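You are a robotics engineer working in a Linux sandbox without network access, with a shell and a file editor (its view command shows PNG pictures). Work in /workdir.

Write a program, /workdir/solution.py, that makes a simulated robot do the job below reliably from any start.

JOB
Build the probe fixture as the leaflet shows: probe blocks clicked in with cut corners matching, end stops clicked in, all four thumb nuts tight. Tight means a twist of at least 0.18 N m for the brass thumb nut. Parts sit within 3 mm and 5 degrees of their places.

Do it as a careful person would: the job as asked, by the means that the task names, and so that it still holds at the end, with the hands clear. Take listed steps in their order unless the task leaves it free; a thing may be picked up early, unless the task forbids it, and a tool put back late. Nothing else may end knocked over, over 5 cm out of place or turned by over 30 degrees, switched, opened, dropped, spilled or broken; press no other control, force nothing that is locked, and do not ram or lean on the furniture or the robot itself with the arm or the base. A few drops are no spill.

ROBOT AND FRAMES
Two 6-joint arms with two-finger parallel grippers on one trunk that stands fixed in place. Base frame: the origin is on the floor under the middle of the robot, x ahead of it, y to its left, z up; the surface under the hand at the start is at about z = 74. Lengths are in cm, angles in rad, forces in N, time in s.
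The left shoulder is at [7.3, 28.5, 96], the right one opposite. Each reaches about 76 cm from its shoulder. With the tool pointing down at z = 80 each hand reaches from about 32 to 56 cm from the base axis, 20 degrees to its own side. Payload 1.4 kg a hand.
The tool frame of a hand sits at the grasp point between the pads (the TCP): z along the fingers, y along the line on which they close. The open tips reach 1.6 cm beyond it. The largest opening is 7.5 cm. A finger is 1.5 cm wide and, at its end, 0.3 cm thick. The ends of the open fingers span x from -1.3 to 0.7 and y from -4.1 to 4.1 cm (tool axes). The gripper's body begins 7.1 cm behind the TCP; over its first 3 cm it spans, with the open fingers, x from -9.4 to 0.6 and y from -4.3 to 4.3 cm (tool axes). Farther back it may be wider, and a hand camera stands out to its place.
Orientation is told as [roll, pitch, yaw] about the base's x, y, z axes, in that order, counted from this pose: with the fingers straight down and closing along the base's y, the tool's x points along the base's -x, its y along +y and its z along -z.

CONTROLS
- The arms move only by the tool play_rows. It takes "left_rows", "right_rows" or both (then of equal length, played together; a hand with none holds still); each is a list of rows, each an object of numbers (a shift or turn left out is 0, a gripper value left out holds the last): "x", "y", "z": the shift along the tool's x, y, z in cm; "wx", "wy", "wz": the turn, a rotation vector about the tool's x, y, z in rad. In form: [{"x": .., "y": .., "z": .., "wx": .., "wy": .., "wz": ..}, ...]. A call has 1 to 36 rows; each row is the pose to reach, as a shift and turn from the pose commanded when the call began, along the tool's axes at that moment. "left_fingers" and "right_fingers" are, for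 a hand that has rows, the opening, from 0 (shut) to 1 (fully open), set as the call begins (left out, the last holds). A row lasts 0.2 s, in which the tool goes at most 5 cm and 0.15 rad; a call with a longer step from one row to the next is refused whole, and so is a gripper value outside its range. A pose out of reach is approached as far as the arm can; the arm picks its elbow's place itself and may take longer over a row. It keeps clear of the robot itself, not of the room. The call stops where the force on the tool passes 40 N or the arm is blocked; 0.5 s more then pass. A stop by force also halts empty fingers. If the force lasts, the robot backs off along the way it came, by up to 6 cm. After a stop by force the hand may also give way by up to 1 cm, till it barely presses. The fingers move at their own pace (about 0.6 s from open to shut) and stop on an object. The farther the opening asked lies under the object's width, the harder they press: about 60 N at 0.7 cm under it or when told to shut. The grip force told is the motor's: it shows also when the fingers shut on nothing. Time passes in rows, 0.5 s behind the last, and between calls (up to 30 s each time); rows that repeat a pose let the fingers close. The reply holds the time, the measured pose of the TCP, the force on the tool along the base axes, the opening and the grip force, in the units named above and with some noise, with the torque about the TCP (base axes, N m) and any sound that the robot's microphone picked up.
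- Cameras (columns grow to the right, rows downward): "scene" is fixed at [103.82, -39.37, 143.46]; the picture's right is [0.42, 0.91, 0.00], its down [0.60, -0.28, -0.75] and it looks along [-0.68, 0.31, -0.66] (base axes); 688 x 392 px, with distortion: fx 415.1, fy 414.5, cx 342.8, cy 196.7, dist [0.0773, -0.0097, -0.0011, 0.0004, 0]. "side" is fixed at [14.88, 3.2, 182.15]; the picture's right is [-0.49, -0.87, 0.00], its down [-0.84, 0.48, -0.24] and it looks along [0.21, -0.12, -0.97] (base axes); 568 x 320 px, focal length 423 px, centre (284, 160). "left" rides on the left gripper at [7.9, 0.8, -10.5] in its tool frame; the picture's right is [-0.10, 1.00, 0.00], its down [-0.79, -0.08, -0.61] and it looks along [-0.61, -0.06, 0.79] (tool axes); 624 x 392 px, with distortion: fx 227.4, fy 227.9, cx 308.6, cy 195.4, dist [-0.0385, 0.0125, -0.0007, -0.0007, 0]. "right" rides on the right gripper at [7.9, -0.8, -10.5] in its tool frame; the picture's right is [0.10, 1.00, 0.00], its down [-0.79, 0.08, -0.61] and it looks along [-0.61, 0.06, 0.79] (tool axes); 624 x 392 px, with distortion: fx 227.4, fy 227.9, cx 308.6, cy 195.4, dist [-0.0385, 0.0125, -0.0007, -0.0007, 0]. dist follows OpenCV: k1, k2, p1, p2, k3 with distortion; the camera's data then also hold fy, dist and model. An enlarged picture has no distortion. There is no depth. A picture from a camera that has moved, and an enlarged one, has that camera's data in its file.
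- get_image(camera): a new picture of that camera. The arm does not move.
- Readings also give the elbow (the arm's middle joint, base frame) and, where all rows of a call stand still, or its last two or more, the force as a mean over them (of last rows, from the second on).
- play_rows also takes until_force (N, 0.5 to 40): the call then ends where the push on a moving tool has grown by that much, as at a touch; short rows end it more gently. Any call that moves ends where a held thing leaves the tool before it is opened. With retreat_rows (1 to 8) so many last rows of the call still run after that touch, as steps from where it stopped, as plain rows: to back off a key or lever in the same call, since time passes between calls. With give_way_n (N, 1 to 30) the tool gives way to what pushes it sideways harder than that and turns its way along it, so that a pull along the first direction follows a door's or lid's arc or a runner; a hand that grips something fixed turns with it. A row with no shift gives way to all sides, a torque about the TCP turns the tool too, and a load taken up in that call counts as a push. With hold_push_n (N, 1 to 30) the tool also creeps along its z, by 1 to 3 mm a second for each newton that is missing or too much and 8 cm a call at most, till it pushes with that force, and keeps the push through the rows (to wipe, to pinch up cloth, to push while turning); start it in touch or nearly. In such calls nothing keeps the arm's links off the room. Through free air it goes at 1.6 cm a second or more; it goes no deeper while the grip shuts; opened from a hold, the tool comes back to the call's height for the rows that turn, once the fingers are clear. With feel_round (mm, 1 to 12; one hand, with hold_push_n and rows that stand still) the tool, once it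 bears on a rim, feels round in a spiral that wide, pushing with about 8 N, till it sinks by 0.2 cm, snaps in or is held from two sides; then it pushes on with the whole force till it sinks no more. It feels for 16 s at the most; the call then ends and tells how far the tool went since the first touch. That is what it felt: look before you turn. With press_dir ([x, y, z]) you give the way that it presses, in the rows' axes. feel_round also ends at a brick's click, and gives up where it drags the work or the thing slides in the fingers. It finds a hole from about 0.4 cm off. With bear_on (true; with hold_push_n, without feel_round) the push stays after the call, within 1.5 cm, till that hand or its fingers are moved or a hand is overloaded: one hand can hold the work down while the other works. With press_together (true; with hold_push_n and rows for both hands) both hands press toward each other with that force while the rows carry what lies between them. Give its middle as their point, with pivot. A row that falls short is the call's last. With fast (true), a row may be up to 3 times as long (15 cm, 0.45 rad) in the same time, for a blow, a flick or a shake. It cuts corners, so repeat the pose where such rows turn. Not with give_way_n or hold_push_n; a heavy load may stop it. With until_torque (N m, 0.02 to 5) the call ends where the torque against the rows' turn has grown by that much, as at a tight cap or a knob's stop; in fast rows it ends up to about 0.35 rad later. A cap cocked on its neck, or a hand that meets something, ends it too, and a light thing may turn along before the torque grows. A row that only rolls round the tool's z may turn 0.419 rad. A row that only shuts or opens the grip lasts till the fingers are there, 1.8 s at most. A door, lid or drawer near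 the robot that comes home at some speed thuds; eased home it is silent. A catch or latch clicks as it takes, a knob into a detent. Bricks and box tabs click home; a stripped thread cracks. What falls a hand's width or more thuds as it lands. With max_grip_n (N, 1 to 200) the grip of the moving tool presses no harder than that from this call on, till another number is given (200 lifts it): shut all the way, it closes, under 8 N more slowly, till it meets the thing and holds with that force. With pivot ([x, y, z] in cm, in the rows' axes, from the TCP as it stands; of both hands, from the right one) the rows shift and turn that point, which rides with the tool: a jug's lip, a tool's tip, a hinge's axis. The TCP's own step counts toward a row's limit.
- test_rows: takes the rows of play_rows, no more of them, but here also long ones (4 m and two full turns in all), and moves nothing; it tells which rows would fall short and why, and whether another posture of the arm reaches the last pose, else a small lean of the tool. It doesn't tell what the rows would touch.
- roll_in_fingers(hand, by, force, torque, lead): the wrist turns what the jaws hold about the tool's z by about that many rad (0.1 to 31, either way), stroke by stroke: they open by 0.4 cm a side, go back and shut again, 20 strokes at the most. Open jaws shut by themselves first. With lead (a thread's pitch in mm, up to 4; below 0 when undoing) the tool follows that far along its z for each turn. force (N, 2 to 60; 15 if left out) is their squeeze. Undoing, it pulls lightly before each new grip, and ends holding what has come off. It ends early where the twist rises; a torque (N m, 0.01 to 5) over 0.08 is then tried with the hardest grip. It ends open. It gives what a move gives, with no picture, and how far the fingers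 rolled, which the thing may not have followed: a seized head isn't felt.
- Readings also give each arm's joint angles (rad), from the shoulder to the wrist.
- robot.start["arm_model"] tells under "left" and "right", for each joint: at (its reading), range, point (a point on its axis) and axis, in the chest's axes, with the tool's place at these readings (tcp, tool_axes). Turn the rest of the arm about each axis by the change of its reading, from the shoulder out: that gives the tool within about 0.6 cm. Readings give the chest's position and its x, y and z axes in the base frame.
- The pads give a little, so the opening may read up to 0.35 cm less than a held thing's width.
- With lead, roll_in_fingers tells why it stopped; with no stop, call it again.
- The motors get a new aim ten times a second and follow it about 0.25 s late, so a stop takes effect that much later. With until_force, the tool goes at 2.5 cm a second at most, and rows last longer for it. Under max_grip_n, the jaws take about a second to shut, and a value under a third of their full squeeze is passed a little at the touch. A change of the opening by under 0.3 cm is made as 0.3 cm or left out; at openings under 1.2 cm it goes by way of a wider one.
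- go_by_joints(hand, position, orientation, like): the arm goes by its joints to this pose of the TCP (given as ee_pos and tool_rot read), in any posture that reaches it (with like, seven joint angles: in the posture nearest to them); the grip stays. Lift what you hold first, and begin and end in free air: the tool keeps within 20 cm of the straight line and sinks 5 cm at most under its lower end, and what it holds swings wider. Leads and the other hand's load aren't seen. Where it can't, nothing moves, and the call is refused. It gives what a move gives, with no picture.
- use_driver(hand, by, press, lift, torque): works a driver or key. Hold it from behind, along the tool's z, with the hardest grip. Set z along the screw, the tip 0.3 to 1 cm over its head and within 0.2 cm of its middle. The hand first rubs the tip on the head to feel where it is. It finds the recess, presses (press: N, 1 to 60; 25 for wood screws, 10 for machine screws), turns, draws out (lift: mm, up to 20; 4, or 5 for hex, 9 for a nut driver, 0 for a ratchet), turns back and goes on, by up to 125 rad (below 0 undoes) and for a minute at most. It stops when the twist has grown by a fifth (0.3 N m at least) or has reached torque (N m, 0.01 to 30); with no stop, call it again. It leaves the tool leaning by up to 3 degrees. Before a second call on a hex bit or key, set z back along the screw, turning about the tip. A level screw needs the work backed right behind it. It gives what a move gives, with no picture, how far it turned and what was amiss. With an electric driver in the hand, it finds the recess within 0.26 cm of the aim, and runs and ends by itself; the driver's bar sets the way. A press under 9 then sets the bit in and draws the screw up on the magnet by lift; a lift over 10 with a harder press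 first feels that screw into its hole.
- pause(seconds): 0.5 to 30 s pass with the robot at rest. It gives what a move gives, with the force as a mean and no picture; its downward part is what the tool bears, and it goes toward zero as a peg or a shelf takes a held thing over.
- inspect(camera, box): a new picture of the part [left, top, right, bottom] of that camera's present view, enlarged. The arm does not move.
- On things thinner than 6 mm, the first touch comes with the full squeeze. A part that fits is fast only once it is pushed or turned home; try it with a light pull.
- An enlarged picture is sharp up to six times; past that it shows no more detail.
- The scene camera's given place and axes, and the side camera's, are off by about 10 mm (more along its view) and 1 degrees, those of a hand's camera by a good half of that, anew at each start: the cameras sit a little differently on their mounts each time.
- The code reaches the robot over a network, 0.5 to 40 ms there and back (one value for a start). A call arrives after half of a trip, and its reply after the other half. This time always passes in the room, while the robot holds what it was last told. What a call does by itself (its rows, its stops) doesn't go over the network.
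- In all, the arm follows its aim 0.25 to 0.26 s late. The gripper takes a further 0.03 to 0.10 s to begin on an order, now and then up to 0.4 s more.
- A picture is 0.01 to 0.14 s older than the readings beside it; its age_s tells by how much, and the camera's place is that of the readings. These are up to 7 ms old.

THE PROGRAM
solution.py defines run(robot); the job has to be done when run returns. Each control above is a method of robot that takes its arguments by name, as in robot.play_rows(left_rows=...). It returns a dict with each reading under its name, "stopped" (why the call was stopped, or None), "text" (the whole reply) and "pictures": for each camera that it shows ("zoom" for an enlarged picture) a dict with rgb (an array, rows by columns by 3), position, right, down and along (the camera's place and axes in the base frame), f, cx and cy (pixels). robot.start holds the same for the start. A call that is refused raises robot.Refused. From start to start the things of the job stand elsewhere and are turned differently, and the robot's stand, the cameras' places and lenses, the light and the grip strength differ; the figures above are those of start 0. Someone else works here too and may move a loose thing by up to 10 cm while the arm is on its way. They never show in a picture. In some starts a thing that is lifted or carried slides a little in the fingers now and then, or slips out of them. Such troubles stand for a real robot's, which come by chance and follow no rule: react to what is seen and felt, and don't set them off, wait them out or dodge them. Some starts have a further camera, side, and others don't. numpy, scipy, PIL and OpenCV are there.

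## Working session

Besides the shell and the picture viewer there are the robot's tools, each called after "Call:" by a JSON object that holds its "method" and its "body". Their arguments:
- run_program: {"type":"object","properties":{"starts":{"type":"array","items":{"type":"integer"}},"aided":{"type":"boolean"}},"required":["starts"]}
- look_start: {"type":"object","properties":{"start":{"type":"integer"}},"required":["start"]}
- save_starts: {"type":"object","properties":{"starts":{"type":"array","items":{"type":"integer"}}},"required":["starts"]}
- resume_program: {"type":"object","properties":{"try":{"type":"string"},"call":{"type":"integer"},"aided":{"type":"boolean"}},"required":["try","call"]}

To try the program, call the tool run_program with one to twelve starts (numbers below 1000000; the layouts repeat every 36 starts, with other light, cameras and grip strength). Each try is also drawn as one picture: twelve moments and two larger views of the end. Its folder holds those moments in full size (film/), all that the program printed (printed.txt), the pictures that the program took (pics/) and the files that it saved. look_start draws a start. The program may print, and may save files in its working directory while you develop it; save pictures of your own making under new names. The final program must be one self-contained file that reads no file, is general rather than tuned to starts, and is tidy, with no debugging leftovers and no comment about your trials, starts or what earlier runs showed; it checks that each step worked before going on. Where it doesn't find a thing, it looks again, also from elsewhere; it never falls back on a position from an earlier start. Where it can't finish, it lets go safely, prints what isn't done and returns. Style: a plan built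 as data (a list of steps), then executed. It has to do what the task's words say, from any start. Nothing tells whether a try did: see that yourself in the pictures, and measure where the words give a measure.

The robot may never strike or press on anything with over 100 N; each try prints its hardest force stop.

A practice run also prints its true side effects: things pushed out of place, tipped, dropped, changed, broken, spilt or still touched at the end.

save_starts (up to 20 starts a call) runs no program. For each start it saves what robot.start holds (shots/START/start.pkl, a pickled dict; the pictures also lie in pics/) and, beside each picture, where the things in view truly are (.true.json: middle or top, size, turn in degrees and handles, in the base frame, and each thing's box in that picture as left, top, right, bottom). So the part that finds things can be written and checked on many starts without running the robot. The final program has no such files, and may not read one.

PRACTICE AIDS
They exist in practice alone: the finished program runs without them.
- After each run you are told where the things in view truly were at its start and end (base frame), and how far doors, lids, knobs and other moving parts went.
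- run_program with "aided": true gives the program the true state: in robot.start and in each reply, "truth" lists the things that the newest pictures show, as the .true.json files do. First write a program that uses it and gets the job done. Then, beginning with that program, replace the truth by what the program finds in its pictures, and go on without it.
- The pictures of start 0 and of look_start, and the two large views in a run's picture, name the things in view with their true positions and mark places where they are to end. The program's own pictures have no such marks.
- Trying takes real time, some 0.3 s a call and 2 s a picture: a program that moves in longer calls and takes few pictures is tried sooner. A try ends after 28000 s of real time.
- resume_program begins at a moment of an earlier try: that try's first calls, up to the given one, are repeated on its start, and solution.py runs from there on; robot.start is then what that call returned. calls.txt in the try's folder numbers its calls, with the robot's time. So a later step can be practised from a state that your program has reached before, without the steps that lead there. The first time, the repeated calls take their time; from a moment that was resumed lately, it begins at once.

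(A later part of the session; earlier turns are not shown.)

```bash
cd /workdir && cat src/a_geometry.py src/b_shapes.py
```

```text
"""Builds the probe fixture: probe blocks, springs, floating plate, thumb nuts, end stops.

All work is done in the frame of the fixture's base board: origin on the table under the board's
middle, x away from the robot, y to its left, z up; lengths in cm.  Each arm calibrates itself
against the board with its hand camera, finds the parts by fitting their shapes to pictures, and
plans grasps (with regrasps on the table where needed) against a height map of the workplace.
"""
import copy
import functools
import itertools
import math
from dataclasses import dataclass, field, replace

import cv2
import numpy as np
from scipy.spatial import ConvexHull
from scipy.spatial.transform import Rotation

cv2.setNumThreads(1)

# ---------------------------------------------------------------- geometry

UP = np.array([0.0, 0.0, 1.0])
TOOL_DOWN = np.diag([-1.0, 1.0, -1.0])
DEG = math.pi / 180


class Trouble(Exception):
    """A step did not work out; it may be tried again."""


def norm(v):
    return np.linalg.norm(v, axis=-1)


def unit(v):
    v = np.asarray(v, float)
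    return v / (norm(v)[..., None] + 1e-12)


def rot(v):
    return cv2.Rodrigues(np.asarray(v, float).reshape(3, 1))[0]


def rotvec(R):
    return Rotation.from_matrix(R).as_rotvec()


def axis_rot(axis, angle):
    """Rotation about a coordinate axis (0, 1, 2); the angle may be an array."""
    angle = np.asarray(angle, float)
    i, j = (axis + 1) % 3, (axis + 2) % 3
    R = np.zeros(angle.shape + (3, 3))
    R[..., axis, axis] = 1
    R[..., i, i] = R[..., j, j] = np.cos(angle)
    R[..., j, i] = np.sin(angle)
    R[..., i, j] = -R[..., j, i]
    return R


def rot_x(angle):
    return axis_rot(0, angle)


def rot_y(angle):
    return axis_rot(1, angle)


def rot_z(angle):
    return axis_rot(2, angle)


def pose(R=None, p=(0.0, 0.0, 0.0)):
    R, p = np.eye(3) if R is None else np.asarray(R), np.asarray(p, float)
    T = np.zeros(np.broadcast_shapes(R.shape[:-2], p.shape[:-1]) + (4, 4))
    T[..., :3, :3], T[..., :3, 3], T[..., 3, 3] = R, p, 1
    return T


def shift(x=0.0, y=0.0, z=0.0):
    return pose(None, (x, y, z))


def inv(T):
    Rt = np.swapaxes(T[..., :3, :3], -1, -2)
    return pose(Rt, -(Rt @ T[..., :3, 3:])[..., 0])


def apply(T, points):
    points = np.asarray(points, float)
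    if T.ndim > 2:
        return points @ np.swapaxes(T[..., :3, :3], -1, -2) + T[..., None, :3, 3]
    return points @ T[:3, :3].T + T[:3, 3]


def motion(x):
    """The pose for a shift and a rotation vector."""
    return pose(rot(x[3:]), x[:3])


def six(T):
    """The shift and rotation vector of a pose."""
    return np.r_[T[:3, 3], rotvec(T[:3, :3])]


def about(point, R):
    """The motion that turns by R about a point."""
    return pose(R, point - (R @ np.asarray(point, float)))


def turn_between(a, b):
    """The smallest rotation that takes direction a to direction b."""
    a, b = unit(a), unit(b)
    return rot(unit(np.cross(a, b)) * math.acos(np.clip(a @ b, -1, 1)))


def tilt_of(T):
    return math.acos(np.clip(T[2, 2], -1, 1))


def yaw_of(T):
    return math.atan2(T[1, 0], T[0, 0])


def box(size_x, size_y, z0, z1, at=(0.0, 0.0)):
    corners = ((-1, -1), (1, -1), (1, 1), (-1, 1))
    return np.array([[at[0] + a * size_x / 2, at[1] + b * size_y / 2, z] for z in (z0, z1) for a, b in corners])


def keyed(size_x, size_y, cut, z0, z1, at=(0.0, 0.0)):
    """A box whose two upright edges on the +x side are cut off."""
    x, y = size_x / 2, size_y / 2
    return np.array([[at[0] + a, at[1] + side * b, z] for z in (z0, z1) for side in (-1, 1)
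                     for a, b in ((-x, y), (x - cut, y), (x, y - cut))])


def ring(radius, z, at=(0.0, 0.0), n=32):
    t = np.arange(n) * 2 * math.pi / n
    return np.c_[at[0] + radius * np.cos(t), at[1] + radius * np.sin(t), np.full(n, z)]


def cylinder(radius, z0, z1, at=(0.0, 0.0), n=32):
    return np.r_[ring(radius, z0, at, n), ring(radius, z1, at, n)]


class Hull:
    """The planes, sharp edges and evenly spread surface points of a convex solid."""
    known = {}

    @classmethod
    def of(cls, solid):
        key = solid.tobytes()
        return cls.known.get(key) or cls.known.setdefault(key, cls(solid))

    def __init__(self, solid):
        hull = ConvexHull(solid)
        self.planes = np.unique(hull.equations.round(6), axis=0)
        i, k = np.nonzero(((hull.equations[:, None, :3] * hull.equations[hull.neighbors, :3]).sum(-1) < 0.5)
                          & (hull.neighbors > np.arange(len(hull.neighbors))[:, None]))
        self.edges = solid[np.stack([hull.simplices[i, (k + 1) % 3], hull.simplices[i, (k + 2) % 3]], 1)]
        self.sides = np.stack([hull.equations[i], hull.equations[hull.neighbors[i, k]]], 1)
        a, b, c = np.swapaxes(solid[hull.simplices], 0, 1)
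        areas = np.cumsum(norm(np.cross(b - a, c - a))) / 2
        n = np.arange(1500)
        facet = np.searchsorted(areas, (n + 0.5) / len(n) * areas[-1])
        u, v = np.sqrt(n * 0.7548777 % 1)[:, None], (n * 0.5698403 % 1)[:, None]
        self.points = (1 - u) * a[facet] + u * (1 - v) * b[facet] + u * v * c[facet]
        self.normals = hull.equations[facet, :3] * areas[-1] / len(n)

    def hides(self, eye, points, grow=-0.015):
        """Whether the solid lies between the eye and each of the points."""
        a = points @ self.planes[:, :3].T + self.planes[:, 3] - grow
        b = self.planes[:, :3] @ eye + self.planes[:, 3] - grow
        t = a / np.where(a == b, 1e-9, a - b)
        return np.where(a > 0, np.where(b > 0, 2, t), 0).max(-1) < np.where((a <= 0) & (b > 0), t, 1).min(-1)


# ---------------------------------------------------------------- shapes of the kit and the gripper

TABLE_HEIGHT = 74.0
BOARD_TOP, SOCKET_TOP, POST_TOP = 1.8, 2.65, 5.9
BOARD = box(16.0, 23.0, BOARD_TOP - 0.6, BOARD_TOP)
DOTS = [(-3.3, -4.9), (-3.3, 4.9), (3.3, -4.9), (3.3, 4.9)]
SOCKETS = [(-3.3, -1.95), (-3.3, 1.95), (3.3, -1.95), (3.3, 1.95)]
POSTS = [(5.8, 9.2), (5.8, -9.2), (-5.8, 9.2), (-5.8, -9.2)]
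BASE = ([box(16.0, 23.0, 0, BOARD_TOP)] + [keyed(2.55, 3.35, 0.62, BOARD_TOP, SOCKET_TOP, at) for at in SOCKETS]
        + [cylinder(0.4, BOARD_TOP, POST_TOP, at) for at in POSTS])

TRAY_TOP = 0.7
TRAY_COLUMNS = (-8.25, -2.75, 2.75, 8.25)
TRAY = ([box(22.6, 22.6, 0, TRAY_TOP)] + [box(2.9, 3.7, TRAY_TOP, 1.4, (8.25, y)) for y in TRAY_COLUMNS]
        + [box(2.4, 1.6, TRAY_TOP, 1.4, (2.5, y)) for y in TRAY_COLUMNS]
        + [cylinder(0.33, TRAY_TOP, 1.5, (x, y)) for x in (-8.25, -3.0) for y in TRAY_COLUMNS])

LEAFLET_LEAN = 30 * DEG
LEAFLET = box(1.0, 42.6, 0, 30.3, (0.2, 0))

PLATE_TOP = 0.6
POCKETS = [(3.3, 5.25), (3.3, -5.25), (-3.3, 5.25), (-3.3, -5.25)]
PLATE = ([box(14.6, 21.4, 0, PLATE_TOP), box(1.35, 6.9, PLATE_TOP, 2.6)]
         + [box(2.06, 1.38, PLATE_TOP, 1.3, at) for at in POCKETS])

BLOCK = [keyed(2.04, 2.86, 0.48, 0, 0.75), box(2.6, 3.4, 0.75, 1.9), box(1.8, 3.1, 1.9, 3.0)]
SPRING = [cylinder(0.7, 0, 2.6)]
NUT = [cylinder(0.8, 0, 0.95), cylinder(1.28, 0.95, 2.0)]
STOP = [box(1.6, 0.9, 0, 0.7), box(2.1, 1.3, 0.7, 2.0)]

# A finger's sections from its end back: z, rear x, front x, thickness.
FINGER = np.array([[1.6, -0.8, 0.7, 0.28], [-1.0, -3.5, 0.65, 0.79], [-4.2, -7.5, 0.65, 2.15],
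                   [-4.7, -9.55, 0.65, 2.25], [-7.1, -9.55, 0.65, 2.25]])
# The rim of a finger's end as its own camera sees it, from the outer face round to the rear edge.
FINGER_RIM = np.array([[0.62, 1.1, -1.7], [0.62, 0.79, -1.0], [0.68, 0.28, 1.6], [0.7, 0.0, 1.6],
                       [-0.58, 0.0, 1.6], [-1.6, 0.0, 0.5]])


def finger_solid(width, side, sections):
    return np.array([[x, side * (width / 2 + t), z] for z, rear, front, thick in sections
                     for x in (rear, front) for t in (0, thick)])


def gripper_solids(width):
    """Convex pieces of the gripper in the tool's frame."""
    fingers = [finger_solid(width, side, FINGER[i:i + 2]) for side in (-1, 1) for i in range(len(FINGER) - 1)]
    return fingers + [box(10.4, max(8.8, width + 4.6), -9.0, -5.9, (-4.4, 0))]


@functools.lru_cache(maxsize=64)
def gripper_points(width):
    """Balls (places and radii, in the tool's frame) that stand for the gripper, its camera and the wrist."""
    balls = []
    for z in (1.6, 1.3, 1.0, 0.65, 0.3, -0.1, -0.6, -1.2, -1.9, -2.7, -3.7, -4.8, -6.0):
        rear, front, thick = (np.interp(-z, -FINGER[:, 0], column) for column in FINGER[:, 1:].T)
        radius = 0.0 if z > 0.5 else thick / 2
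        xs = np.linspace(rear + radius, front - radius, int((front - rear) / max(0.35, 0.8 * thick)) + 2)
        balls += [(x, side * (width / 2 + t), z, radius) for x in xs for side in (-1, 1)
                  for t in {radius, thick - radius}]
    balls += [(x, y, -7.4, 1.5) for x in np.linspace(-8.4, -0.5, 5) for y in np.linspace(-3.4, 3.4, 5)]
    balls += [(-4.4, 0, z, radius) for z, radius in ((-11, 3.4), (-14, 3.6), (-17, 4.2), (-20.5, 4.4), (-24, 4.4))]
    balls += [(8.7, y, -11.4, 1.9) for y in (-0.8, 0.8)] + [(x, 0, -12.8, 1.9) for x in (0.5, 3.0, 5.5)]
    balls = np.array(balls)
    return balls[:, :3], balls[:, 3] + 0.05 * np.maximum(0.5 - balls[:, 2], 0)
```

```bash
cd /workdir && cat src/c_vision.py
```

```text
# ---------------------------------------------------------------- pictures and shape fitting

def sample(image, uv):
    uv = np.asarray(uv, np.float32)
    grid = uv[None] if uv.ndim == 2 else uv
    out = cv2.remap(image, grid[..., 0], grid[..., 1], cv2.INTER_LINEAR, borderMode=cv2.BORDER_REPLICATE)
    return out[0] if uv.ndim == 2 else out


def camera_pose(data):
    u, _, v = np.linalg.svd(np.array([data["right"], data["down"], data["along"]], float).T)
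    return pose(u @ v, data["position"])


def straightened(data):
    """A camera's picture without the distortion of its lens."""
    K = np.array([[data["f"], 0, data["cx"] - 0.5], [0, data["f"], data["cy"] - 0.5], [0, 0, 1]])
    return {**data, "rgb": cv2.undistort(data["rgb"], K, np.array(data.get("dist", np.zeros(5)), float))}


def disc(radius):
    size = 2 * max(int(round(radius)), 0) + 1
    return cv2.getStructuringElement(cv2.MORPH_ELLIPSE, (size, size))


class Picture:
    """An undistorted picture, its camera's pose T, and the pixels that the gripper hides."""

    def __init__(self, data, T):
        self.rgb, self.T = data["rgb"], T
        self.f, self.centre = data["f"], np.array([data["cx"], data["cy"]]) - 0.5
        self.size = np.array(self.rgb.shape[1::-1])
        self.hidden = np.zeros(self.rgb.shape[:2], np.uint8)
        self.explained = self.hidden.copy()
        self.channels = {}

    def project(self, points):
        c = apply(inv(self.T), points)
        return c[..., :2] / np.maximum(c[..., 2:], 0.5) * self.f + self.centre

    def depth(self, points):
        return apply(inv(self.T), points)[..., 2]

    def rays(self, uv):
        xy = (np.asarray(uv, float) - self.centre) / self.f
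        return np.concatenate([xy, np.ones_like(xy[..., :1])], -1) @ self.T[:3, :3].T

    def on_plane(self, uv, z):
        d = self.rays(uv)
        return self.T[:3, 3] + d * ((z - self.T[2, 3]) / np.minimum(d[..., 2:], -1e-3))

    def inside(self, uv, border=2):
        return ((uv > border) & (uv < self.size - 1 - border)).all(-1)

    def paint(self, solids, grow=0.0, mask=None):
        """Mask of the outlines of convex solids, grown by so many pixels."""
        mask = np.zeros_like(self.hidden) if mask is None else mask
        for solid in solids:
            solid = solid[self.depth(solid) > 1.0]
            if len(solid) > 2:
                hull = cv2.convexHull((np.clip(self.project(solid), -6000, 6000) * 8).astype(np.int32))
                cv2.fillConvexPoly(mask, hull, 1, cv2.LINE_8, 3)
                if grow >= 0.5:
                    cv2.polylines(mask, [hull], True, 1, int(2 * grow), cv2.LINE_8, 3)
        return mask

    def closeup(self, point, span):
        """The square of this width around a point, seen head-on at a fixed number of pixels to the cm."""
        way = point - self.T[:3, 3]
        T = pose(turn_between(self.T[:3, 2], way) @ self.T[:3, :3], self.T[:3, 3])
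        n, f = int(span * CLOSEUP_SCALE), CLOSEUP_SCALE * max(norm(way), 5.0)
        crop = Picture({"rgb": np.zeros((n, n, 3), np.uint8), "f": f, "cx": n / 2, "cy": n / 2}, T)
        uv = self.project(T[:3, 3] + 20 * crop.rays(np.stack(np.meshgrid(np.arange(n), np.arange(n)), -1)))
        crop.rgb = sample(cv2.GaussianBlur(self.rgb, (0, 0), max(0.35 * self.f / f, 0.1)), uv)
        crop.hidden = sample(self.hidden, uv) | ~self.inside(uv, 0)
        return crop

    def moved(self, pixels):
        """The same picture with its optical centre shifted."""
        twin = copy.copy(self)
        twin.centre = self.centre + pixels
        return twin

    def channel(self, name):
        """A picture that is about 1 on things of the named colour and 0 elsewhere."""
        if name not in self.channels:
            if name == "rgb":
                self.channels[name] = cv2.GaussianBlur(self.rgb.astype(np.float32), (0, 0), 0.7)
            else:
                r, g, b = cv2.split(self.channel("rgb"))
                self.channels[name] = CHANNELS[name](r, g, b, np.maximum(np.maximum(r, g), b)).astype(np.float32)
        return self.channels[name]


CLOSEUP_SCALE = 30


def ramp(x, low, high):
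    return np.clip((x - low) / (high - low), 0, 1)


def wiry(r, g, b, v, scale=CLOSEUP_SCALE):
    """High where a picture with so many pixels to the cm is dense with thin lines."""
    grey = (r + g + b) / 3
    high, low = (cv2.morphologyEx(grey, op, disc(0.17 * scale)) for op in (cv2.MORPH_CLOSE, cv2.MORPH_OPEN))
    contrast = (high - low) / (high + 40)
    usual = cv2.dilate(cv2.GaussianBlur(contrast, (0, 0), 0.2 * scale), np.ones((int(1.4 * scale),) * 2))
    lines = ramp(contrast / np.clip(0.6 * usual, 0.1, 0.3), 0.42, 1.0)
    lines = cv2.morphologyEx(cv2.morphologyEx(lines, cv2.MORPH_CLOSE, disc(0.3 * scale)), cv2.MORPH_OPEN, disc(0.2 * scale))
    return cv2.GaussianBlur(lines, (0, 0), 0.04 * scale)


def lined(r, g, b, v):
    """High on thin dark lines."""
    around = cv2.morphologyEx(g, cv2.MORPH_CLOSE, disc(3))
    return ramp((around - g) / (around + 20), 0.02, 0.2)


def blackish(r, g, b, v):
    """High where the picture is grey and much darker than the things around."""
    return ramp(v / (cv2.blur(cv2.dilate(v, np.ones((15, 15))), (61, 61)) + 10), 0.5, 0.22) \
        * ramp((v - np.minimum(np.minimum(r, g), b)) / (v + 20), 0.4, 0.25)


CHANNELS = {
    "board": lambda r, g, b, v: ramp((r - b) / (v + 20), 0.03, 0.33) * ramp((r - g) / (v + 20), 0.03, 0.14),
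    "orange": lambda r, g, b, v: ramp((r - b) / (v + 20), 0.10, 0.45) * ramp((g - b) / (v + 20), 0.04, 0.11)
    * ramp((r + 50 * ramp(r, 232, 252) - g) / (v + 20), 0.08, 0.22),
    "red": lambda r, g, b, v: ramp((r - g) / (v + 20), 0.10, 0.40) * ramp((g - b) / (v + 20), 0.14, 0.07),
    "green": lambda r, g, b, v: ramp((g - np.maximum(r, b * 0.9)) / (v + 20), 0.07, 0.24),
    "blue": lambda r, g, b, v: ramp((b - (r + g) / 2) / (v + 20), 0.14, 0.34),
    "yellow": lambda r, g, b, v: ramp((g - b) / (v + 20), 0.07, 0.32) * ramp((g - r) / (v + 20), 0.14, 0.04)
    * ramp((g - b + 3) / (np.abs(r - b) + 6), 0.42, 0.55),
    "light": lambda r, g, b, v: np.minimum(np.minimum(r, g), b) / 120,
    "dark": lambda r, g, b, v: -np.log(v + 15) * 1.5,
    "brass": lambda r, g, b, v: np.maximum(
        ramp((r - b) / (v + 20), 0.12, 0.40) * ramp((g - b) / (np.abs(r - b) + 6), 0.25, 0.45),
        ramp(g, 225, 248) * (0.5 + ramp(r - b, 5, 40) / 2)),
    "wire": wiry,
    "distant wire": functools.partial(wiry, scale=17),
    "line": lined,
    "black": blackish,
}


@dataclass
class Contour:
    """Points on a model edge with their directions; the named channel is high on their inner side."""
    points: np.ndarray
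    directions: np.ndarray
    channel: str = None
    rounding: float = 0.0
    max_reach: float = 1e3
    least: float = 0.2
    glossy: bool = False    # whether glare may turn the inner side white

    def only(self, keep, **changes):
        return replace(self, points=self.points[keep], directions=self.directions[keep], **changes)


def outline(pic, T, solid, channel, step=5.0, **options):
    """The contour of a convex solid (given in the frame T) as the picture's camera sees it."""
    rays = unit(apply(inv(pic.T) @ T, solid))
    c = rays @ turn_between(UP, rays.sum(0))
    xy = c[:, :2] / np.maximum(c[:, 2:], 0.02) * 1000
    i = cv2.convexHull(xy.astype(np.float32), returnPoints=False, clockwise=False)[:, 0]
    return chain(pic, T, solid[i], solid[np.roll(i, -1)], channel, step, **options)


def chain(pic, T, starts, ends, channel, step=5.0, **options):
    """The contour along straight pieces."""
    depth = np.maximum(pic.depth(apply(T, (starts + ends) / 2)), 8.0)
    length = norm(ends - starts) * pic.f / depth + 1e-9
    total = np.r_[0, np.cumsum(length)]
    n = int(np.clip(total[-1] / step, 14, 300))
    t = (np.arange(n) + 0.5) * total[-1] / n
    k = np.searchsorted(total, t) - 1
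    along = ends[k] - starts[k]
    return Contour(starts[k] + along * ((t - total[k]) / length[k])[:, None], unit(along), channel, **options)


def peak(profile, weight):
    """Index (with fraction) and height of each row's weighted maximum."""
    k = np.argmax((profile * weight)[:, 1:-1], 1) + 1
    rows = np.arange(len(k))
    a, b, c = profile[rows, k - 1], profile[rows, k], profile[rows, k + 1]
    return k + np.clip(0.5 * (a - c) / np.minimum(a - 2 * b + c, -1e-6), -1, 1), b


def find_edges(pic, T, contour, reach, hidden):
    """Seeks the picture's edges across a contour: points, normals, places found, seen, found."""
    world = apply(T, contour.points)
    uv, depth = pic.project(world), pic.depth(world)
    tangent = unit(pic.project(world + 0.01 * contour.directions @ T[:3, :3].T) - uv)
    normal = np.c_[tangent[:, 1], -tangent[:, 0]]
    bulge = normal * (contour.rounding * pic.f / np.maximum(depth, 1))[:, None]
    uv = uv + bulge
    pace = max(0.5, reach / 12)

    def profile(image, at, offsets):
        grid = at[:, None] + normal[:, None] * offsets[None, :, None]
        return sum(sample(image, grid + tangent[:, None] * k) for k in (-1.5, 0, 1.5)) / 3

    def colour_edge(at, offsets, weight):
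        p = profile(pic.channel("rgb"), at, np.r_[offsets[0] - 0.5, offsets, offsets[-1] + 0.5])
        k, height = peak(norm(p[:, 2:] - p[:, :-2]), weight)
        return at + normal * (offsets[0] + 0.5 * k)[:, None], height

    if contour.channel:
        offsets = np.arange(-reach - 4 * pace, reach + 4.01 * pace, pace)
        p = profile(pic.channel(contour.channel), uv, offsets)
        fall = (p[:, :-6] + p[:, 1:-5] - p[:, 5:-1] - p[:, 6:]) / 2
        if contour.glossy:
            p = profile(pic.channel("rgb"), uv, offsets)
            glare = ramp(p[:, :-6].min(-1), 150, 220) * ramp((p[:, 1:-5] - p[:, 5:-1]).max(-1), 5, 40)
            fall = np.maximum(fall, 0.7 * glare)
        offsets = offsets[3:-3]
        k, height = peak(fall, 1 - 0.35 * (offsets / reach) ** 2)
        edge, found = uv + normal * (offsets[0] + pace * k)[:, None], height > contour.least
        if reach < 6 and contour.channel != "wire":
            offsets = np.arange(-2, 2.01, 0.5)
            edge = colour_edge(edge, offsets, 1 - 0.12 * offsets ** 2)[0]
    else:
        offsets = np.arange(-reach - 0.5, reach + 0.51, 0.5)
        edge, height = colour_edge(uv, offsets, 1 - 0.3 * (offsets / reach) ** 2)
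        found = height > 5
    seen = pic.inside(uv) & (depth > 4) & (sample(hidden, uv) == 0)
    return contour.points, normal, edge - bulge, seen, seen & found & pic.inside(edge) & (sample(hidden, edge) == 0)


@dataclass
class Fit:
    T: np.ndarray
    information: np.ndarray
    matched: float
    count: int
    pics: list


def fit_pose(pics, contours, T, spread, reaches, hidden=None, centre=None, play=1e-3):
    """Moves the pose T till the model's contours lie on the pictures' edges.

    spread holds the prior's deviations about `centre` (T if left out) in the model's axes, or its
    information matrix; reaches the search distances in pixels, one a round.  Each picture may
    shift by about `play` pixels.
    """
    centre = T if centre is None else centre
    prior = np.eye(6 + 2 * len(pics)) / play ** 2
    prior[:6, :6] = np.diag(1 / np.square(spread)) if np.ndim(spread) == 1 else spread
    hidden = hidden or [pic.hidden for pic in pics]
    shifts = np.zeros((len(pics), 2))
    for reach in reaches:
        edges, seen = [], 0
        for k, (pic, mask) in enumerate(zip(pics, hidden)):
            found_here = [(np.zeros((0, 3)), np.zeros((0, 2)), np.zeros((0, 2)))]
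            for contour in contours(pic, T):
                if reach <= contour.max_reach and len(contour.points):
                    points, normal, edge, visible, found = find_edges(pic.moved(shifts[k]), T, contour, reach, mask)
                    found_here.append((points[found], normal[found], edge[found]))
                    seen += visible.sum() if contour.channel else found.sum()
            edges.append([np.concatenate(column) for column in zip(*found_here)])
        if sum(len(e[0]) for e in edges) < 8:
            return Fit(T, np.zeros((6, 6)), 0.0, 0, pics)
        for scale in (reach / 2, reach / 4, reach / 5):
            rows, errors = [], []
            for k, (pic, (points, normal, edge)) in enumerate(zip(pics, edges)):
                M = inv(pic.T) @ T
                c = apply(M, points)
                xy = c[:, :2] / c[:, 2:]
                errors.append(((xy * pic.f + pic.centre + shifts[k] - edge) * normal).sum(1))
                slope = (np.c_[normal, -(normal * xy).sum(1)] * pic.f / c[:, 2:]) @ M[:3, :3]
                rows.append(np.c_[slope, np.cross(points, slope), np.kron(np.eye(len(pics))[k], normal)])
            J, error, scale = np.concatenate(rows), np.concatenate(errors), max(scale, 0.6)
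            weight = 1 / (1 + (error / scale) ** 2) ** 2 / (1.5 * scale) ** 2
            information = (J.T * weight) @ J
            state = np.r_[six(inv(centre) @ T), shifts.ravel()]
            step = np.linalg.solve(information + prior, -J.T @ (weight * error) - prior @ state)
            T, shifts = T @ motion(step[:6]), shifts + step[6:].reshape(-1, 2)
    count = int((np.abs(error + J @ step) < 1.3).sum())
    return Fit(T, information[:6, :6], count / max(seen, 1), count, [pic.moved(s) for pic, s in zip(pics, shifts)])
```

```bash
cd /workdir && cat src/d_arm.py
```

```text
# ---------------------------------------------------------------- the arms

SHOULDER, UPPER_ARM, FOREARM, FOREARM_BEND, WRIST_LINK = 2.0, 26.4, 25.224, 0.24017, 7.39
WRIST_TO_TCP = np.array([4.40, 0.0, 16.64])
REAL_JOINTS = [0, 1, 3, 4, 5, 6]
FRICTION = np.array([0.15, 0.33, 0.2, 0.2, 0.27, 0.27]) * DEG
STIFFNESS = np.array([80.0, 80.0, 80.0, 10.0, 10.0, 10.0])  # of the joints' springs, N m per rad
MAX_OPENING = 7.5
PAD = np.array([-0.05, 0.0, 0.95])  # the middle of a finger's end, in the tool's frame
ROW_KEYS = ("x", "y", "z", "wx", "wy", "wz")


def forward(q, side):
    """Tool pose, joint places and joint axes in the arm's own frame; q may hold many postures."""
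    q = np.asarray(q, float)
    plane = rot_z(side * q[..., 0])
    pitch = np.cumsum(q[..., 1:4], -1)
    shoulder = SHOULDER * plane[..., 0]
    elbow = shoulder + UPPER_ARM * (plane @ rot_y(pitch[..., 0]))[..., 2]
    wrist = elbow + FOREARM * (plane @ rot_y(pitch[..., 1] - FOREARM_BEND))[..., 2]
    link = plane @ rot_y(pitch[..., 2])
    centre = wrist + WRIST_LINK * link[..., 2]
    hand = link @ rot_x(side * (q[..., 4] - math.pi / 2))
    R = hand @ rot_z(side * q[..., 5])
    places = np.stack([0 * shoulder, shoulder, elbow, wrist, centre, centre], -2)
    axes = np.stack([side * plane[..., 2]] + [plane[..., 1]] * 3 + [side * hand[..., 0], side * hand[..., 2]], -2)
    return pose(R, centre + R @ WRIST_TO_TCP), places, axes


def inverse(T, side):
    """Joint angles for tool poses in the arm's own frame; NaN where out of reach."""
    R = T[..., :3, :3]
    centre = T[..., :3, 3] - R @ WRIST_TO_TCP
    heading = np.arctan2(centre[..., 1], centre[..., 0])
    local = rot_z(-heading) @ R
    swing = -np.arcsin(np.clip(local[..., 1, 2], -1, 1))
    pitch = np.arctan2(local[..., 0, 2], local[..., 2, 2]) % (2 * math.pi)
    rest = rot_x(-swing) @ rot_y(-pitch) @ local
    out = norm(centre[..., :2]) - SHOULDER - WRIST_LINK * np.sin(pitch)
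    up = centre[..., 2] - WRIST_LINK * np.cos(pitch)
    cosine = (out ** 2 + up ** 2 - UPPER_ARM ** 2 - FOREARM ** 2) / (2 * UPPER_ARM * FOREARM)
    bend = np.arccos(np.where(np.abs(cosine) < 1, cosine, np.nan))
    lean = np.arctan2(out, up) - np.arctan2(FOREARM * np.sin(bend), UPPER_ARM + FOREARM * np.cos(bend))
    elbow = bend + FOREARM_BEND
    return np.stack([side * heading, lean, elbow, pitch - lean - elbow, side * swing + math.pi / 2,
                     side * np.arctan2(rest[..., 1, 0], rest[..., 0, 0])], -1)


def gravity_torques(T, places, axes):
    """Rough joint torques (N m) of the links' weight."""
    hand = T[..., :3, 3] + T[..., :3, :3] @ np.array([-3.8, 0.0, -11.7])
    middles = (places[..., 1:4, :] + places[..., 2:5, :]) / 2
    links = [(1.2, middles[..., 0, :], 2), (1.0, middles[..., 1, :], 3), (0.45, middles[..., 2, :], 4), (1.2, hand, 6)]
    torque = np.zeros(axes.shape[:-1])
    for mass, middle, borne_by in links:
        lever = middle[..., None, :] - places[..., :borne_by, :]
        torque[..., :borne_by] += 0.098 * mass * np.cross(axes[..., :borne_by, :], -lever)[..., 2]
    return torque


def twists(frame):
    """Matrix that turns a small motion in a frame's own axes into the same motion in the outer ones."""
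    R, p = frame[..., :3, :3], frame[..., :3, 3]
    turn = np.concatenate([np.cross(p[..., None], R, axis=-2), R], -2)
    return np.concatenate([np.concatenate([R, 0 * R], -2), turn], -1)


def softened(information, scatter):
    """The information that is left of a measurement with this much scatter on top."""
    return np.linalg.solve(np.eye(6) + information @ scatter, information)


class ArmModel:
    """Turns joint readings into true poses, and learns how from sights of the board and the fingertips."""

    MOUNT, EYE, OFFSET, SAG, PLAY = (slice(6 * i, 6 * i + 6) for i in range(5))
    SPREAD = np.r_[3.0, 3.0, 1.5, 0.6 * DEG, 1.0 * DEG, 6 * DEG,
                   0.5, 0.5, 0.9, 0.6 * DEG, 0.6 * DEG, 0.6 * DEG,
                   np.array([1e-3, 0.7, 0.7, 2.5, 2.5, 2.5]) * DEG,
                   np.array([1e-3, 0.05, 0.1, 0.25, 0.4, 0.2]) * DEG,
                   np.array([1e-3, 1e-3, 1e-3, 0.2, 0.15, 0.15]) * DEG]
    SCATTER = np.diag(np.square([0.04, 0.04, 0.04, 0.1 * DEG, 0.1 * DEG, 0.1 * DEG]))
    FINGER_SCATTER = np.diag(np.square([0.02, 0.02, 0.03, 0.2 * DEG, 0.5 * DEG, 0.2 * DEG]))

    def __init__(self, side, mount, eye):
        self.side, self.told_mount, self.told_eye = side, mount, eye
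        self.sights, self.fingers = [], []
        self.covariance = np.diag(self.SPREAD ** 2)
        self.set(np.zeros(30))

    def set(self, x):
        self.x = x
        self.mount, self.eye = self.told_mount @ motion(x[self.MOUNT]), self.told_eye @ motion(x[self.EYE])

    def bend(self, q):
        torque = gravity_torques(*forward(q, self.side))
        return self.x[self.OFFSET] + self.x[self.SAG] * torque + self.x[self.PLAY] * np.tanh(torque / 0.08)

    def tool(self, q):
        return self.mount @ forward(q + self.bend(q), self.side)[0]

    def joints(self, T):
        """The readings at which the tool truly is at T."""
        q = inverse(inv(self.mount) @ T, self.side)
        return q - self.bend(q - self.x[self.OFFSET])

    def camera_slopes(self, q):
        """Camera poses, and how each parameter moves them (about the board's origin, in its axes)."""
        torque = gravity_torques(*forward(q, self.side))
        T, places, axes = forward(q + self.bend(q), self.side)
        camera = self.mount @ T @ self.eye
        axes = axes @ self.mount[:3, :3].T
        joint = np.swapaxes(np.concatenate([np.cross(apply(self.mount, places), axes), axes], -1), -1, -2)
        blocks = [np.broadcast_to(twists(self.mount), joint.shape), twists(camera), joint,
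                  joint * torque[..., None, :], joint * np.tanh(torque / 0.08)[..., None, :]]
        return camera, np.concatenate(blocks, -1)

    def doubt(self, q):
        """Covariance of the board's pose as it will appear to the camera at q."""
        J = self.camera_slopes(q)[1]
        return J @ self.covariance @ J.T + self.SCATTER

    def add_sight(self, q, camera, information):
        self.sights.append((q, camera, softened(information, self.SCATTER)))
        del self.sights[12:-60]
        self.learn()

    def add_fingers(self, fit):
        """Takes in the tool's pose as fitted in the camera's frame."""
        self.fingers.append(fit)
        self.learn()

    def learn(self):
        for _ in range(3):
            A, b = np.diag(self.SPREAD ** -2), -self.x / self.SPREAD ** 2
            if self.sights:
                q, seen, weight = (np.array(column) for column in zip(*self.sights))
                camera, J = self.camera_slopes(q)
                E = camera @ inv(seen)
                error = np.c_[E[:, :3, 3], rotvec(E[:, :3, :3])]
                misfit = np.einsum("ni,nij,nj->n", error, weight, error)
                JW = np.swapaxes(J, 1, 2) @ weight / (1 + misfit / (12 + 2 * np.median(misfit)))[:, None, None]
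                A, b = A + (JW @ J).sum(0), b - (JW @ error[..., None]).sum(0)[:, 0]
            for fit in self.fingers:
                J, weight = twists(self.eye), softened(fit.information, self.FINGER_SCATTER)
                A[self.EYE, self.EYE] += J.T @ weight @ J
                b[self.EYE] -= J.T @ weight @ six(self.eye @ fit.T)
            self.covariance = np.linalg.inv(A)
            self.set(self.x + self.covariance @ b)


def eased(steps):
    """Fractions of a way, one a row, that start and end gently; no step exceeds 1 / steps."""
    if steps <= 0.3:
        return np.ones(1)
    n = int(math.ceil(1.25 * steps + 1.5))
    while True:
        t = (np.arange(n) + 0.5) / n
        speed = np.minimum(1, np.minimum(t * n / 1.6, (1 - t) * n / 2.6))
        if speed.max() / speed.sum() * steps <= 1:
            return np.cumsum(speed) / speed.sum()
        n += 1


class Arm:
    """One arm with its gripper and camera.  Poses are true ones, in the board's frame."""

    def __init__(self, robot, name, world_from_base):
        self.robot, self.name, self.side = robot, name, 1 if name == "right" else -1
        start = robot.start
        layout = start["arm_model"][name]
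        self.root = shift(*(np.array(start["chest position"]) + [*layout["point"][0][:2], layout["point"][1][2]]))
        self.limits = np.array(layout["range"])[REAL_JOINTS]
        self.take(start)
        self.lens = {k: v for k, v in start["pictures"][name].items() if k != "rgb"}
        self.frame = np.array(start["pictures"][name]["rgb"].shape[1::-1])
        eye = inv(self.root @ self.read) @ camera_pose(self.lens)
        self.model = ArmModel(self.side, world_from_base @ self.root, eye)
        self.aim = self.read
        self.correction = np.eye(4)
        self.heard, self.pushing = 0, 0.0
        self.held = self.hand = None    # the part in the fingers, and its pose in the tool's frame

    def take(self, reply):
        """Stores a reply's readings."""
        self.reply = reply
        roll, pitch, yaw = reply[self.name + "_tool_rot"]
        R = rot_z(yaw) @ rot_y(pitch) @ rot_x(roll) @ TOOL_DOWN
        self.read = inv(self.root) @ pose(R, reply[self.name + "_ee_pos"])
        q, coarse = inverse(self.read, self.side), np.array(reply[self.name + "_joint angles"])[REAL_JOINTS]
        self.q = q if np.abs(q - coarse).max() < 0.02 else coarse
        self.width = reply[self.name + "_gripper_width"]
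        self.force = np.array(reply.get(self.name + "_mean force", reply[self.name + "_force"]))

    @property
    def tool(self):
        return self.correction @ self.model.tool(self.q)

    @property
    def camera(self):
        return self.tool @ self.model.eye

    @property
    def load(self):
        return None if self.held is None else apply(self.hand, self.held.kind.points)

    def joints(self, T):
        return self.model.joints(inv(self.correction) @ T)

    def slack(self, q):
        """How far postures stay from the joints' ends and from the stretched elbow; below 0 if unusable."""
        slack = np.minimum((q - self.limits[:, 0]).min(-1), (self.limits[:, 1] - q).min(-1))
        return np.nan_to_num(np.minimum(slack, (q[..., 2] - FOREARM_BEND - 0.1) / 2), nan=-1.0)

    def play(self, aims, opening=None, **options):
        """Sends the motors through these aims, one a row.  Returns why it stopped, if it did."""
        for first in range(0, len(aims), 36):
            part = aims[first:first + 36]
            rows = [dict(zip(ROW_KEYS, six(inv(self.aim) @ T).round(5).tolist())) for T in part]
            if opening is not None:
                options[self.name + "_fingers"] = float(np.clip(opening / MAX_OPENING, 0, 1))
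            self.take(self.robot.play_rows(**{self.name + "_rows": rows}, **options))
            self.aim = part[-1]
            self.heard += self.reply["text"].count("snap")
            stopped = self.reply["stopped"]
            if stopped or "hold_push_n" in options:
                log("stopped", stopped)
                self.relax()
                return stopped
        return None

    def relax(self):
        """Makes the pose that the arm has its aim, so that it presses on nothing."""
        self.aim, self.pushing, name = self.read, 0.0, self.name
        self.take(self.robot.go_by_joints(hand=name, position=self.reply[name + "_ee_pos"],
                                          orientation=self.reply[name + "_tool_rot"], like=self.reply[name + "_joint angles"]))

    def grip(self, opening, rows=1, **options):
        self.play([self.aim] * rows, opening, **options)

    def lead_for(self, q, force, point):
        """How far the joints' aims must lie beyond q for the tool to exert a force (N) at a point."""
        _, places, axes = forward(q + self.model.bend(q), self.side)
        mount = self.correction @ self.model.mount
        moments = np.cross(np.expand_dims(point, -2) - apply(mount, places), force) / 100
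        return (axes @ mount[:3, :3].T * moments).sum(-1) / STIFFNESS

    def strain(self, q, rows=3, hold=1, **options):
        """Moves the joints' aims straight to q, wherever the joints themselves are held."""
        now = inverse(self.aim, self.side)
        steps = np.abs(q - now) @ [0.6, 0.6, 0.6, 1, 1, 1] / 0.1
        way = np.linspace(now, q, int(max(rows, steps + 1)) + 1)[1:]
        return self.play(forward(np.r_[way, [q] * hold] if hold else way, self.side)[0], **options)

    def bearing(self, q, push=0.0):
        """The joints' lead with which the tool bears its load and pushes it down with so many newtons."""
        middle, weight = (PAD, 0.0) if self.held is None else (apply(self.hand, self.held.kind.middle), self.held.kind.weight)
        T = self.correction @ self.model.tool(q)
        return self.lead_for(q, UP * (weight - push), T[..., :3, 3] + T[..., :3, :3] @ middle)

    def push(self, force):
        """Pushes straight down from where the tool stands."""
        self.pushing = force
        return self.strain(self.q + self.bearing(self.q, force), 2)

    def aims_through(self, postures, speed=1.0, push=0.0):
        """Timed aims that take the joints through the postures; they lead each joint by its friction."""
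        way = np.array([self.q, *postures])
        fine = np.concatenate([np.linspace(a, b, 8, endpoint=False) for a, b in zip(way, way[1:])] + [way[-1:]])
        T = forward(fine, self.side)[0]
        steps = inv(T[:-1]) @ T[1:]
        cost = np.maximum(norm(steps[:, :3, 3]) / 3.9, norm(rotvec(steps[:, :3, :3])) / 0.12) / speed
        total = np.r_[0, np.cumsum(cost + 1e-9)]
        marks = eased(total[-1]) * total[-1]
        rows = np.stack([np.interp(marks, total, column) for column in fine.T], -1)
        lead = np.nan_to_num(inverse(self.aim, self.side) - self.q) - self.bearing(self.q, self.pushing)
        lead, self.pushing = np.clip(lead, -4 * FRICTION, 4 * FRICTION), push
        bound, aims = np.maximum(FRICTION, np.abs(lead)), []
        low, high = np.where(lead < 0, -bound, -FRICTION), np.where(lead > 0, bound, FRICTION)
        for row, step in zip(rows, np.diff(rows, axis=0, prepend=self.q[None])):
            fade = np.exp(-np.abs(step).max() / 0.15)
            low, high = -FRICTION + (low + FRICTION) * fade, FRICTION + (high - FRICTION) * fade
            lead = np.clip(lead + 5 * step, low, high)
            aims.append(row + lead)
        return forward(np.array(aims) + self.bearing(rows, push), self.side)[0]

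    def line(self, T, start=None):
        """Postures along the straight way of the tool to T."""
        start = self.tool if start is None else start
        way = six(inv(start) @ T)
        n = int(max(norm(way[:3]) / 1.5, norm(way[3:]) / 0.1)) + 1
        return self.joints(np.array([start @ motion(way * (k + 1) / n) for k in range(n)]))

    def follow(self, postures, speed=1.0, push=0.0, **options):
        if (self.slack(np.array(postures)) < 0).any():
            raise Trouble("the way is out of reach")
        return self.play(self.aims_through(postures, speed, push), **options)

    def rise(self, height, speed=0.6):
        """Lifts the tool straight up, or as far as the arm reaches."""
        way = self.line(shift(z=height) @ self.tool)
        way = way[np.cumprod(self.slack(way) > 0.005) > 0]
        if len(way):
            self.follow(way, speed)

    def miss(self, T, point=(0.0, 0.0, 0.0)):
        """How far a point of the tool is from where the pose T has it, and the angle between the poses."""
        return apply(self.tool, point) - apply(T, point), norm(six(inv(T) @ self.tool)[3:])

    def settle(self, T, within=0.1, point=(0.0, 0.0, 0.0), tries=5):
        """Corrects the tool's pose in free air till it is near enough to T."""
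        for _ in range(tries):
            away, angle = self.miss(T, point)
            if norm(away * [1, 1, 0.5]) < within and angle < 12 * DEG * within:
                return
            self.follow([self.joints(T)])

    def look(self, points=None, border=6.0, max_zoom=6.0):
        """A picture from the hand camera, enlarged to the points (the whole view if left out)."""
        low, high = np.zeros(2), self.frame.astype(float)
        if points is not None:
            c = apply(inv(self.camera), points)
            xy = np.clip(c[:, :2] / np.maximum(c[:, 2:], 1.0), -1.6, 1.6)
            r2 = (xy ** 2).sum(1, keepdims=True)
            xy = xy * (1 + self.lens["dist"][0] * r2 + self.lens["dist"][1] * r2 ** 2)
            uv = xy * self.lens["f"] + [self.lens["cx"], self.lens["cy"]]
            a, b = np.clip(uv.min(0) - border, low, high), np.clip(uv.max(0) + border, low, high)
            half = np.maximum((b - a) / 2, self.frame / max_zoom / 2.4)
            middle = np.clip((a + b) / 2, half, high - half)
            low, high = middle - half, middle + half
        data = self.robot.inspect(camera=self.name, box=[round(float(v), 1) for v in (*low, *high)])["pictures"]["zoom"]
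        pic = Picture(data, self.camera)
        pic.paint([apply(self.tool, solid) for solid in gripper_solids(self.width)],
                  pic.f * (0.008 if self.model.fingers else 0.09), pic.hidden)
        return pic
```

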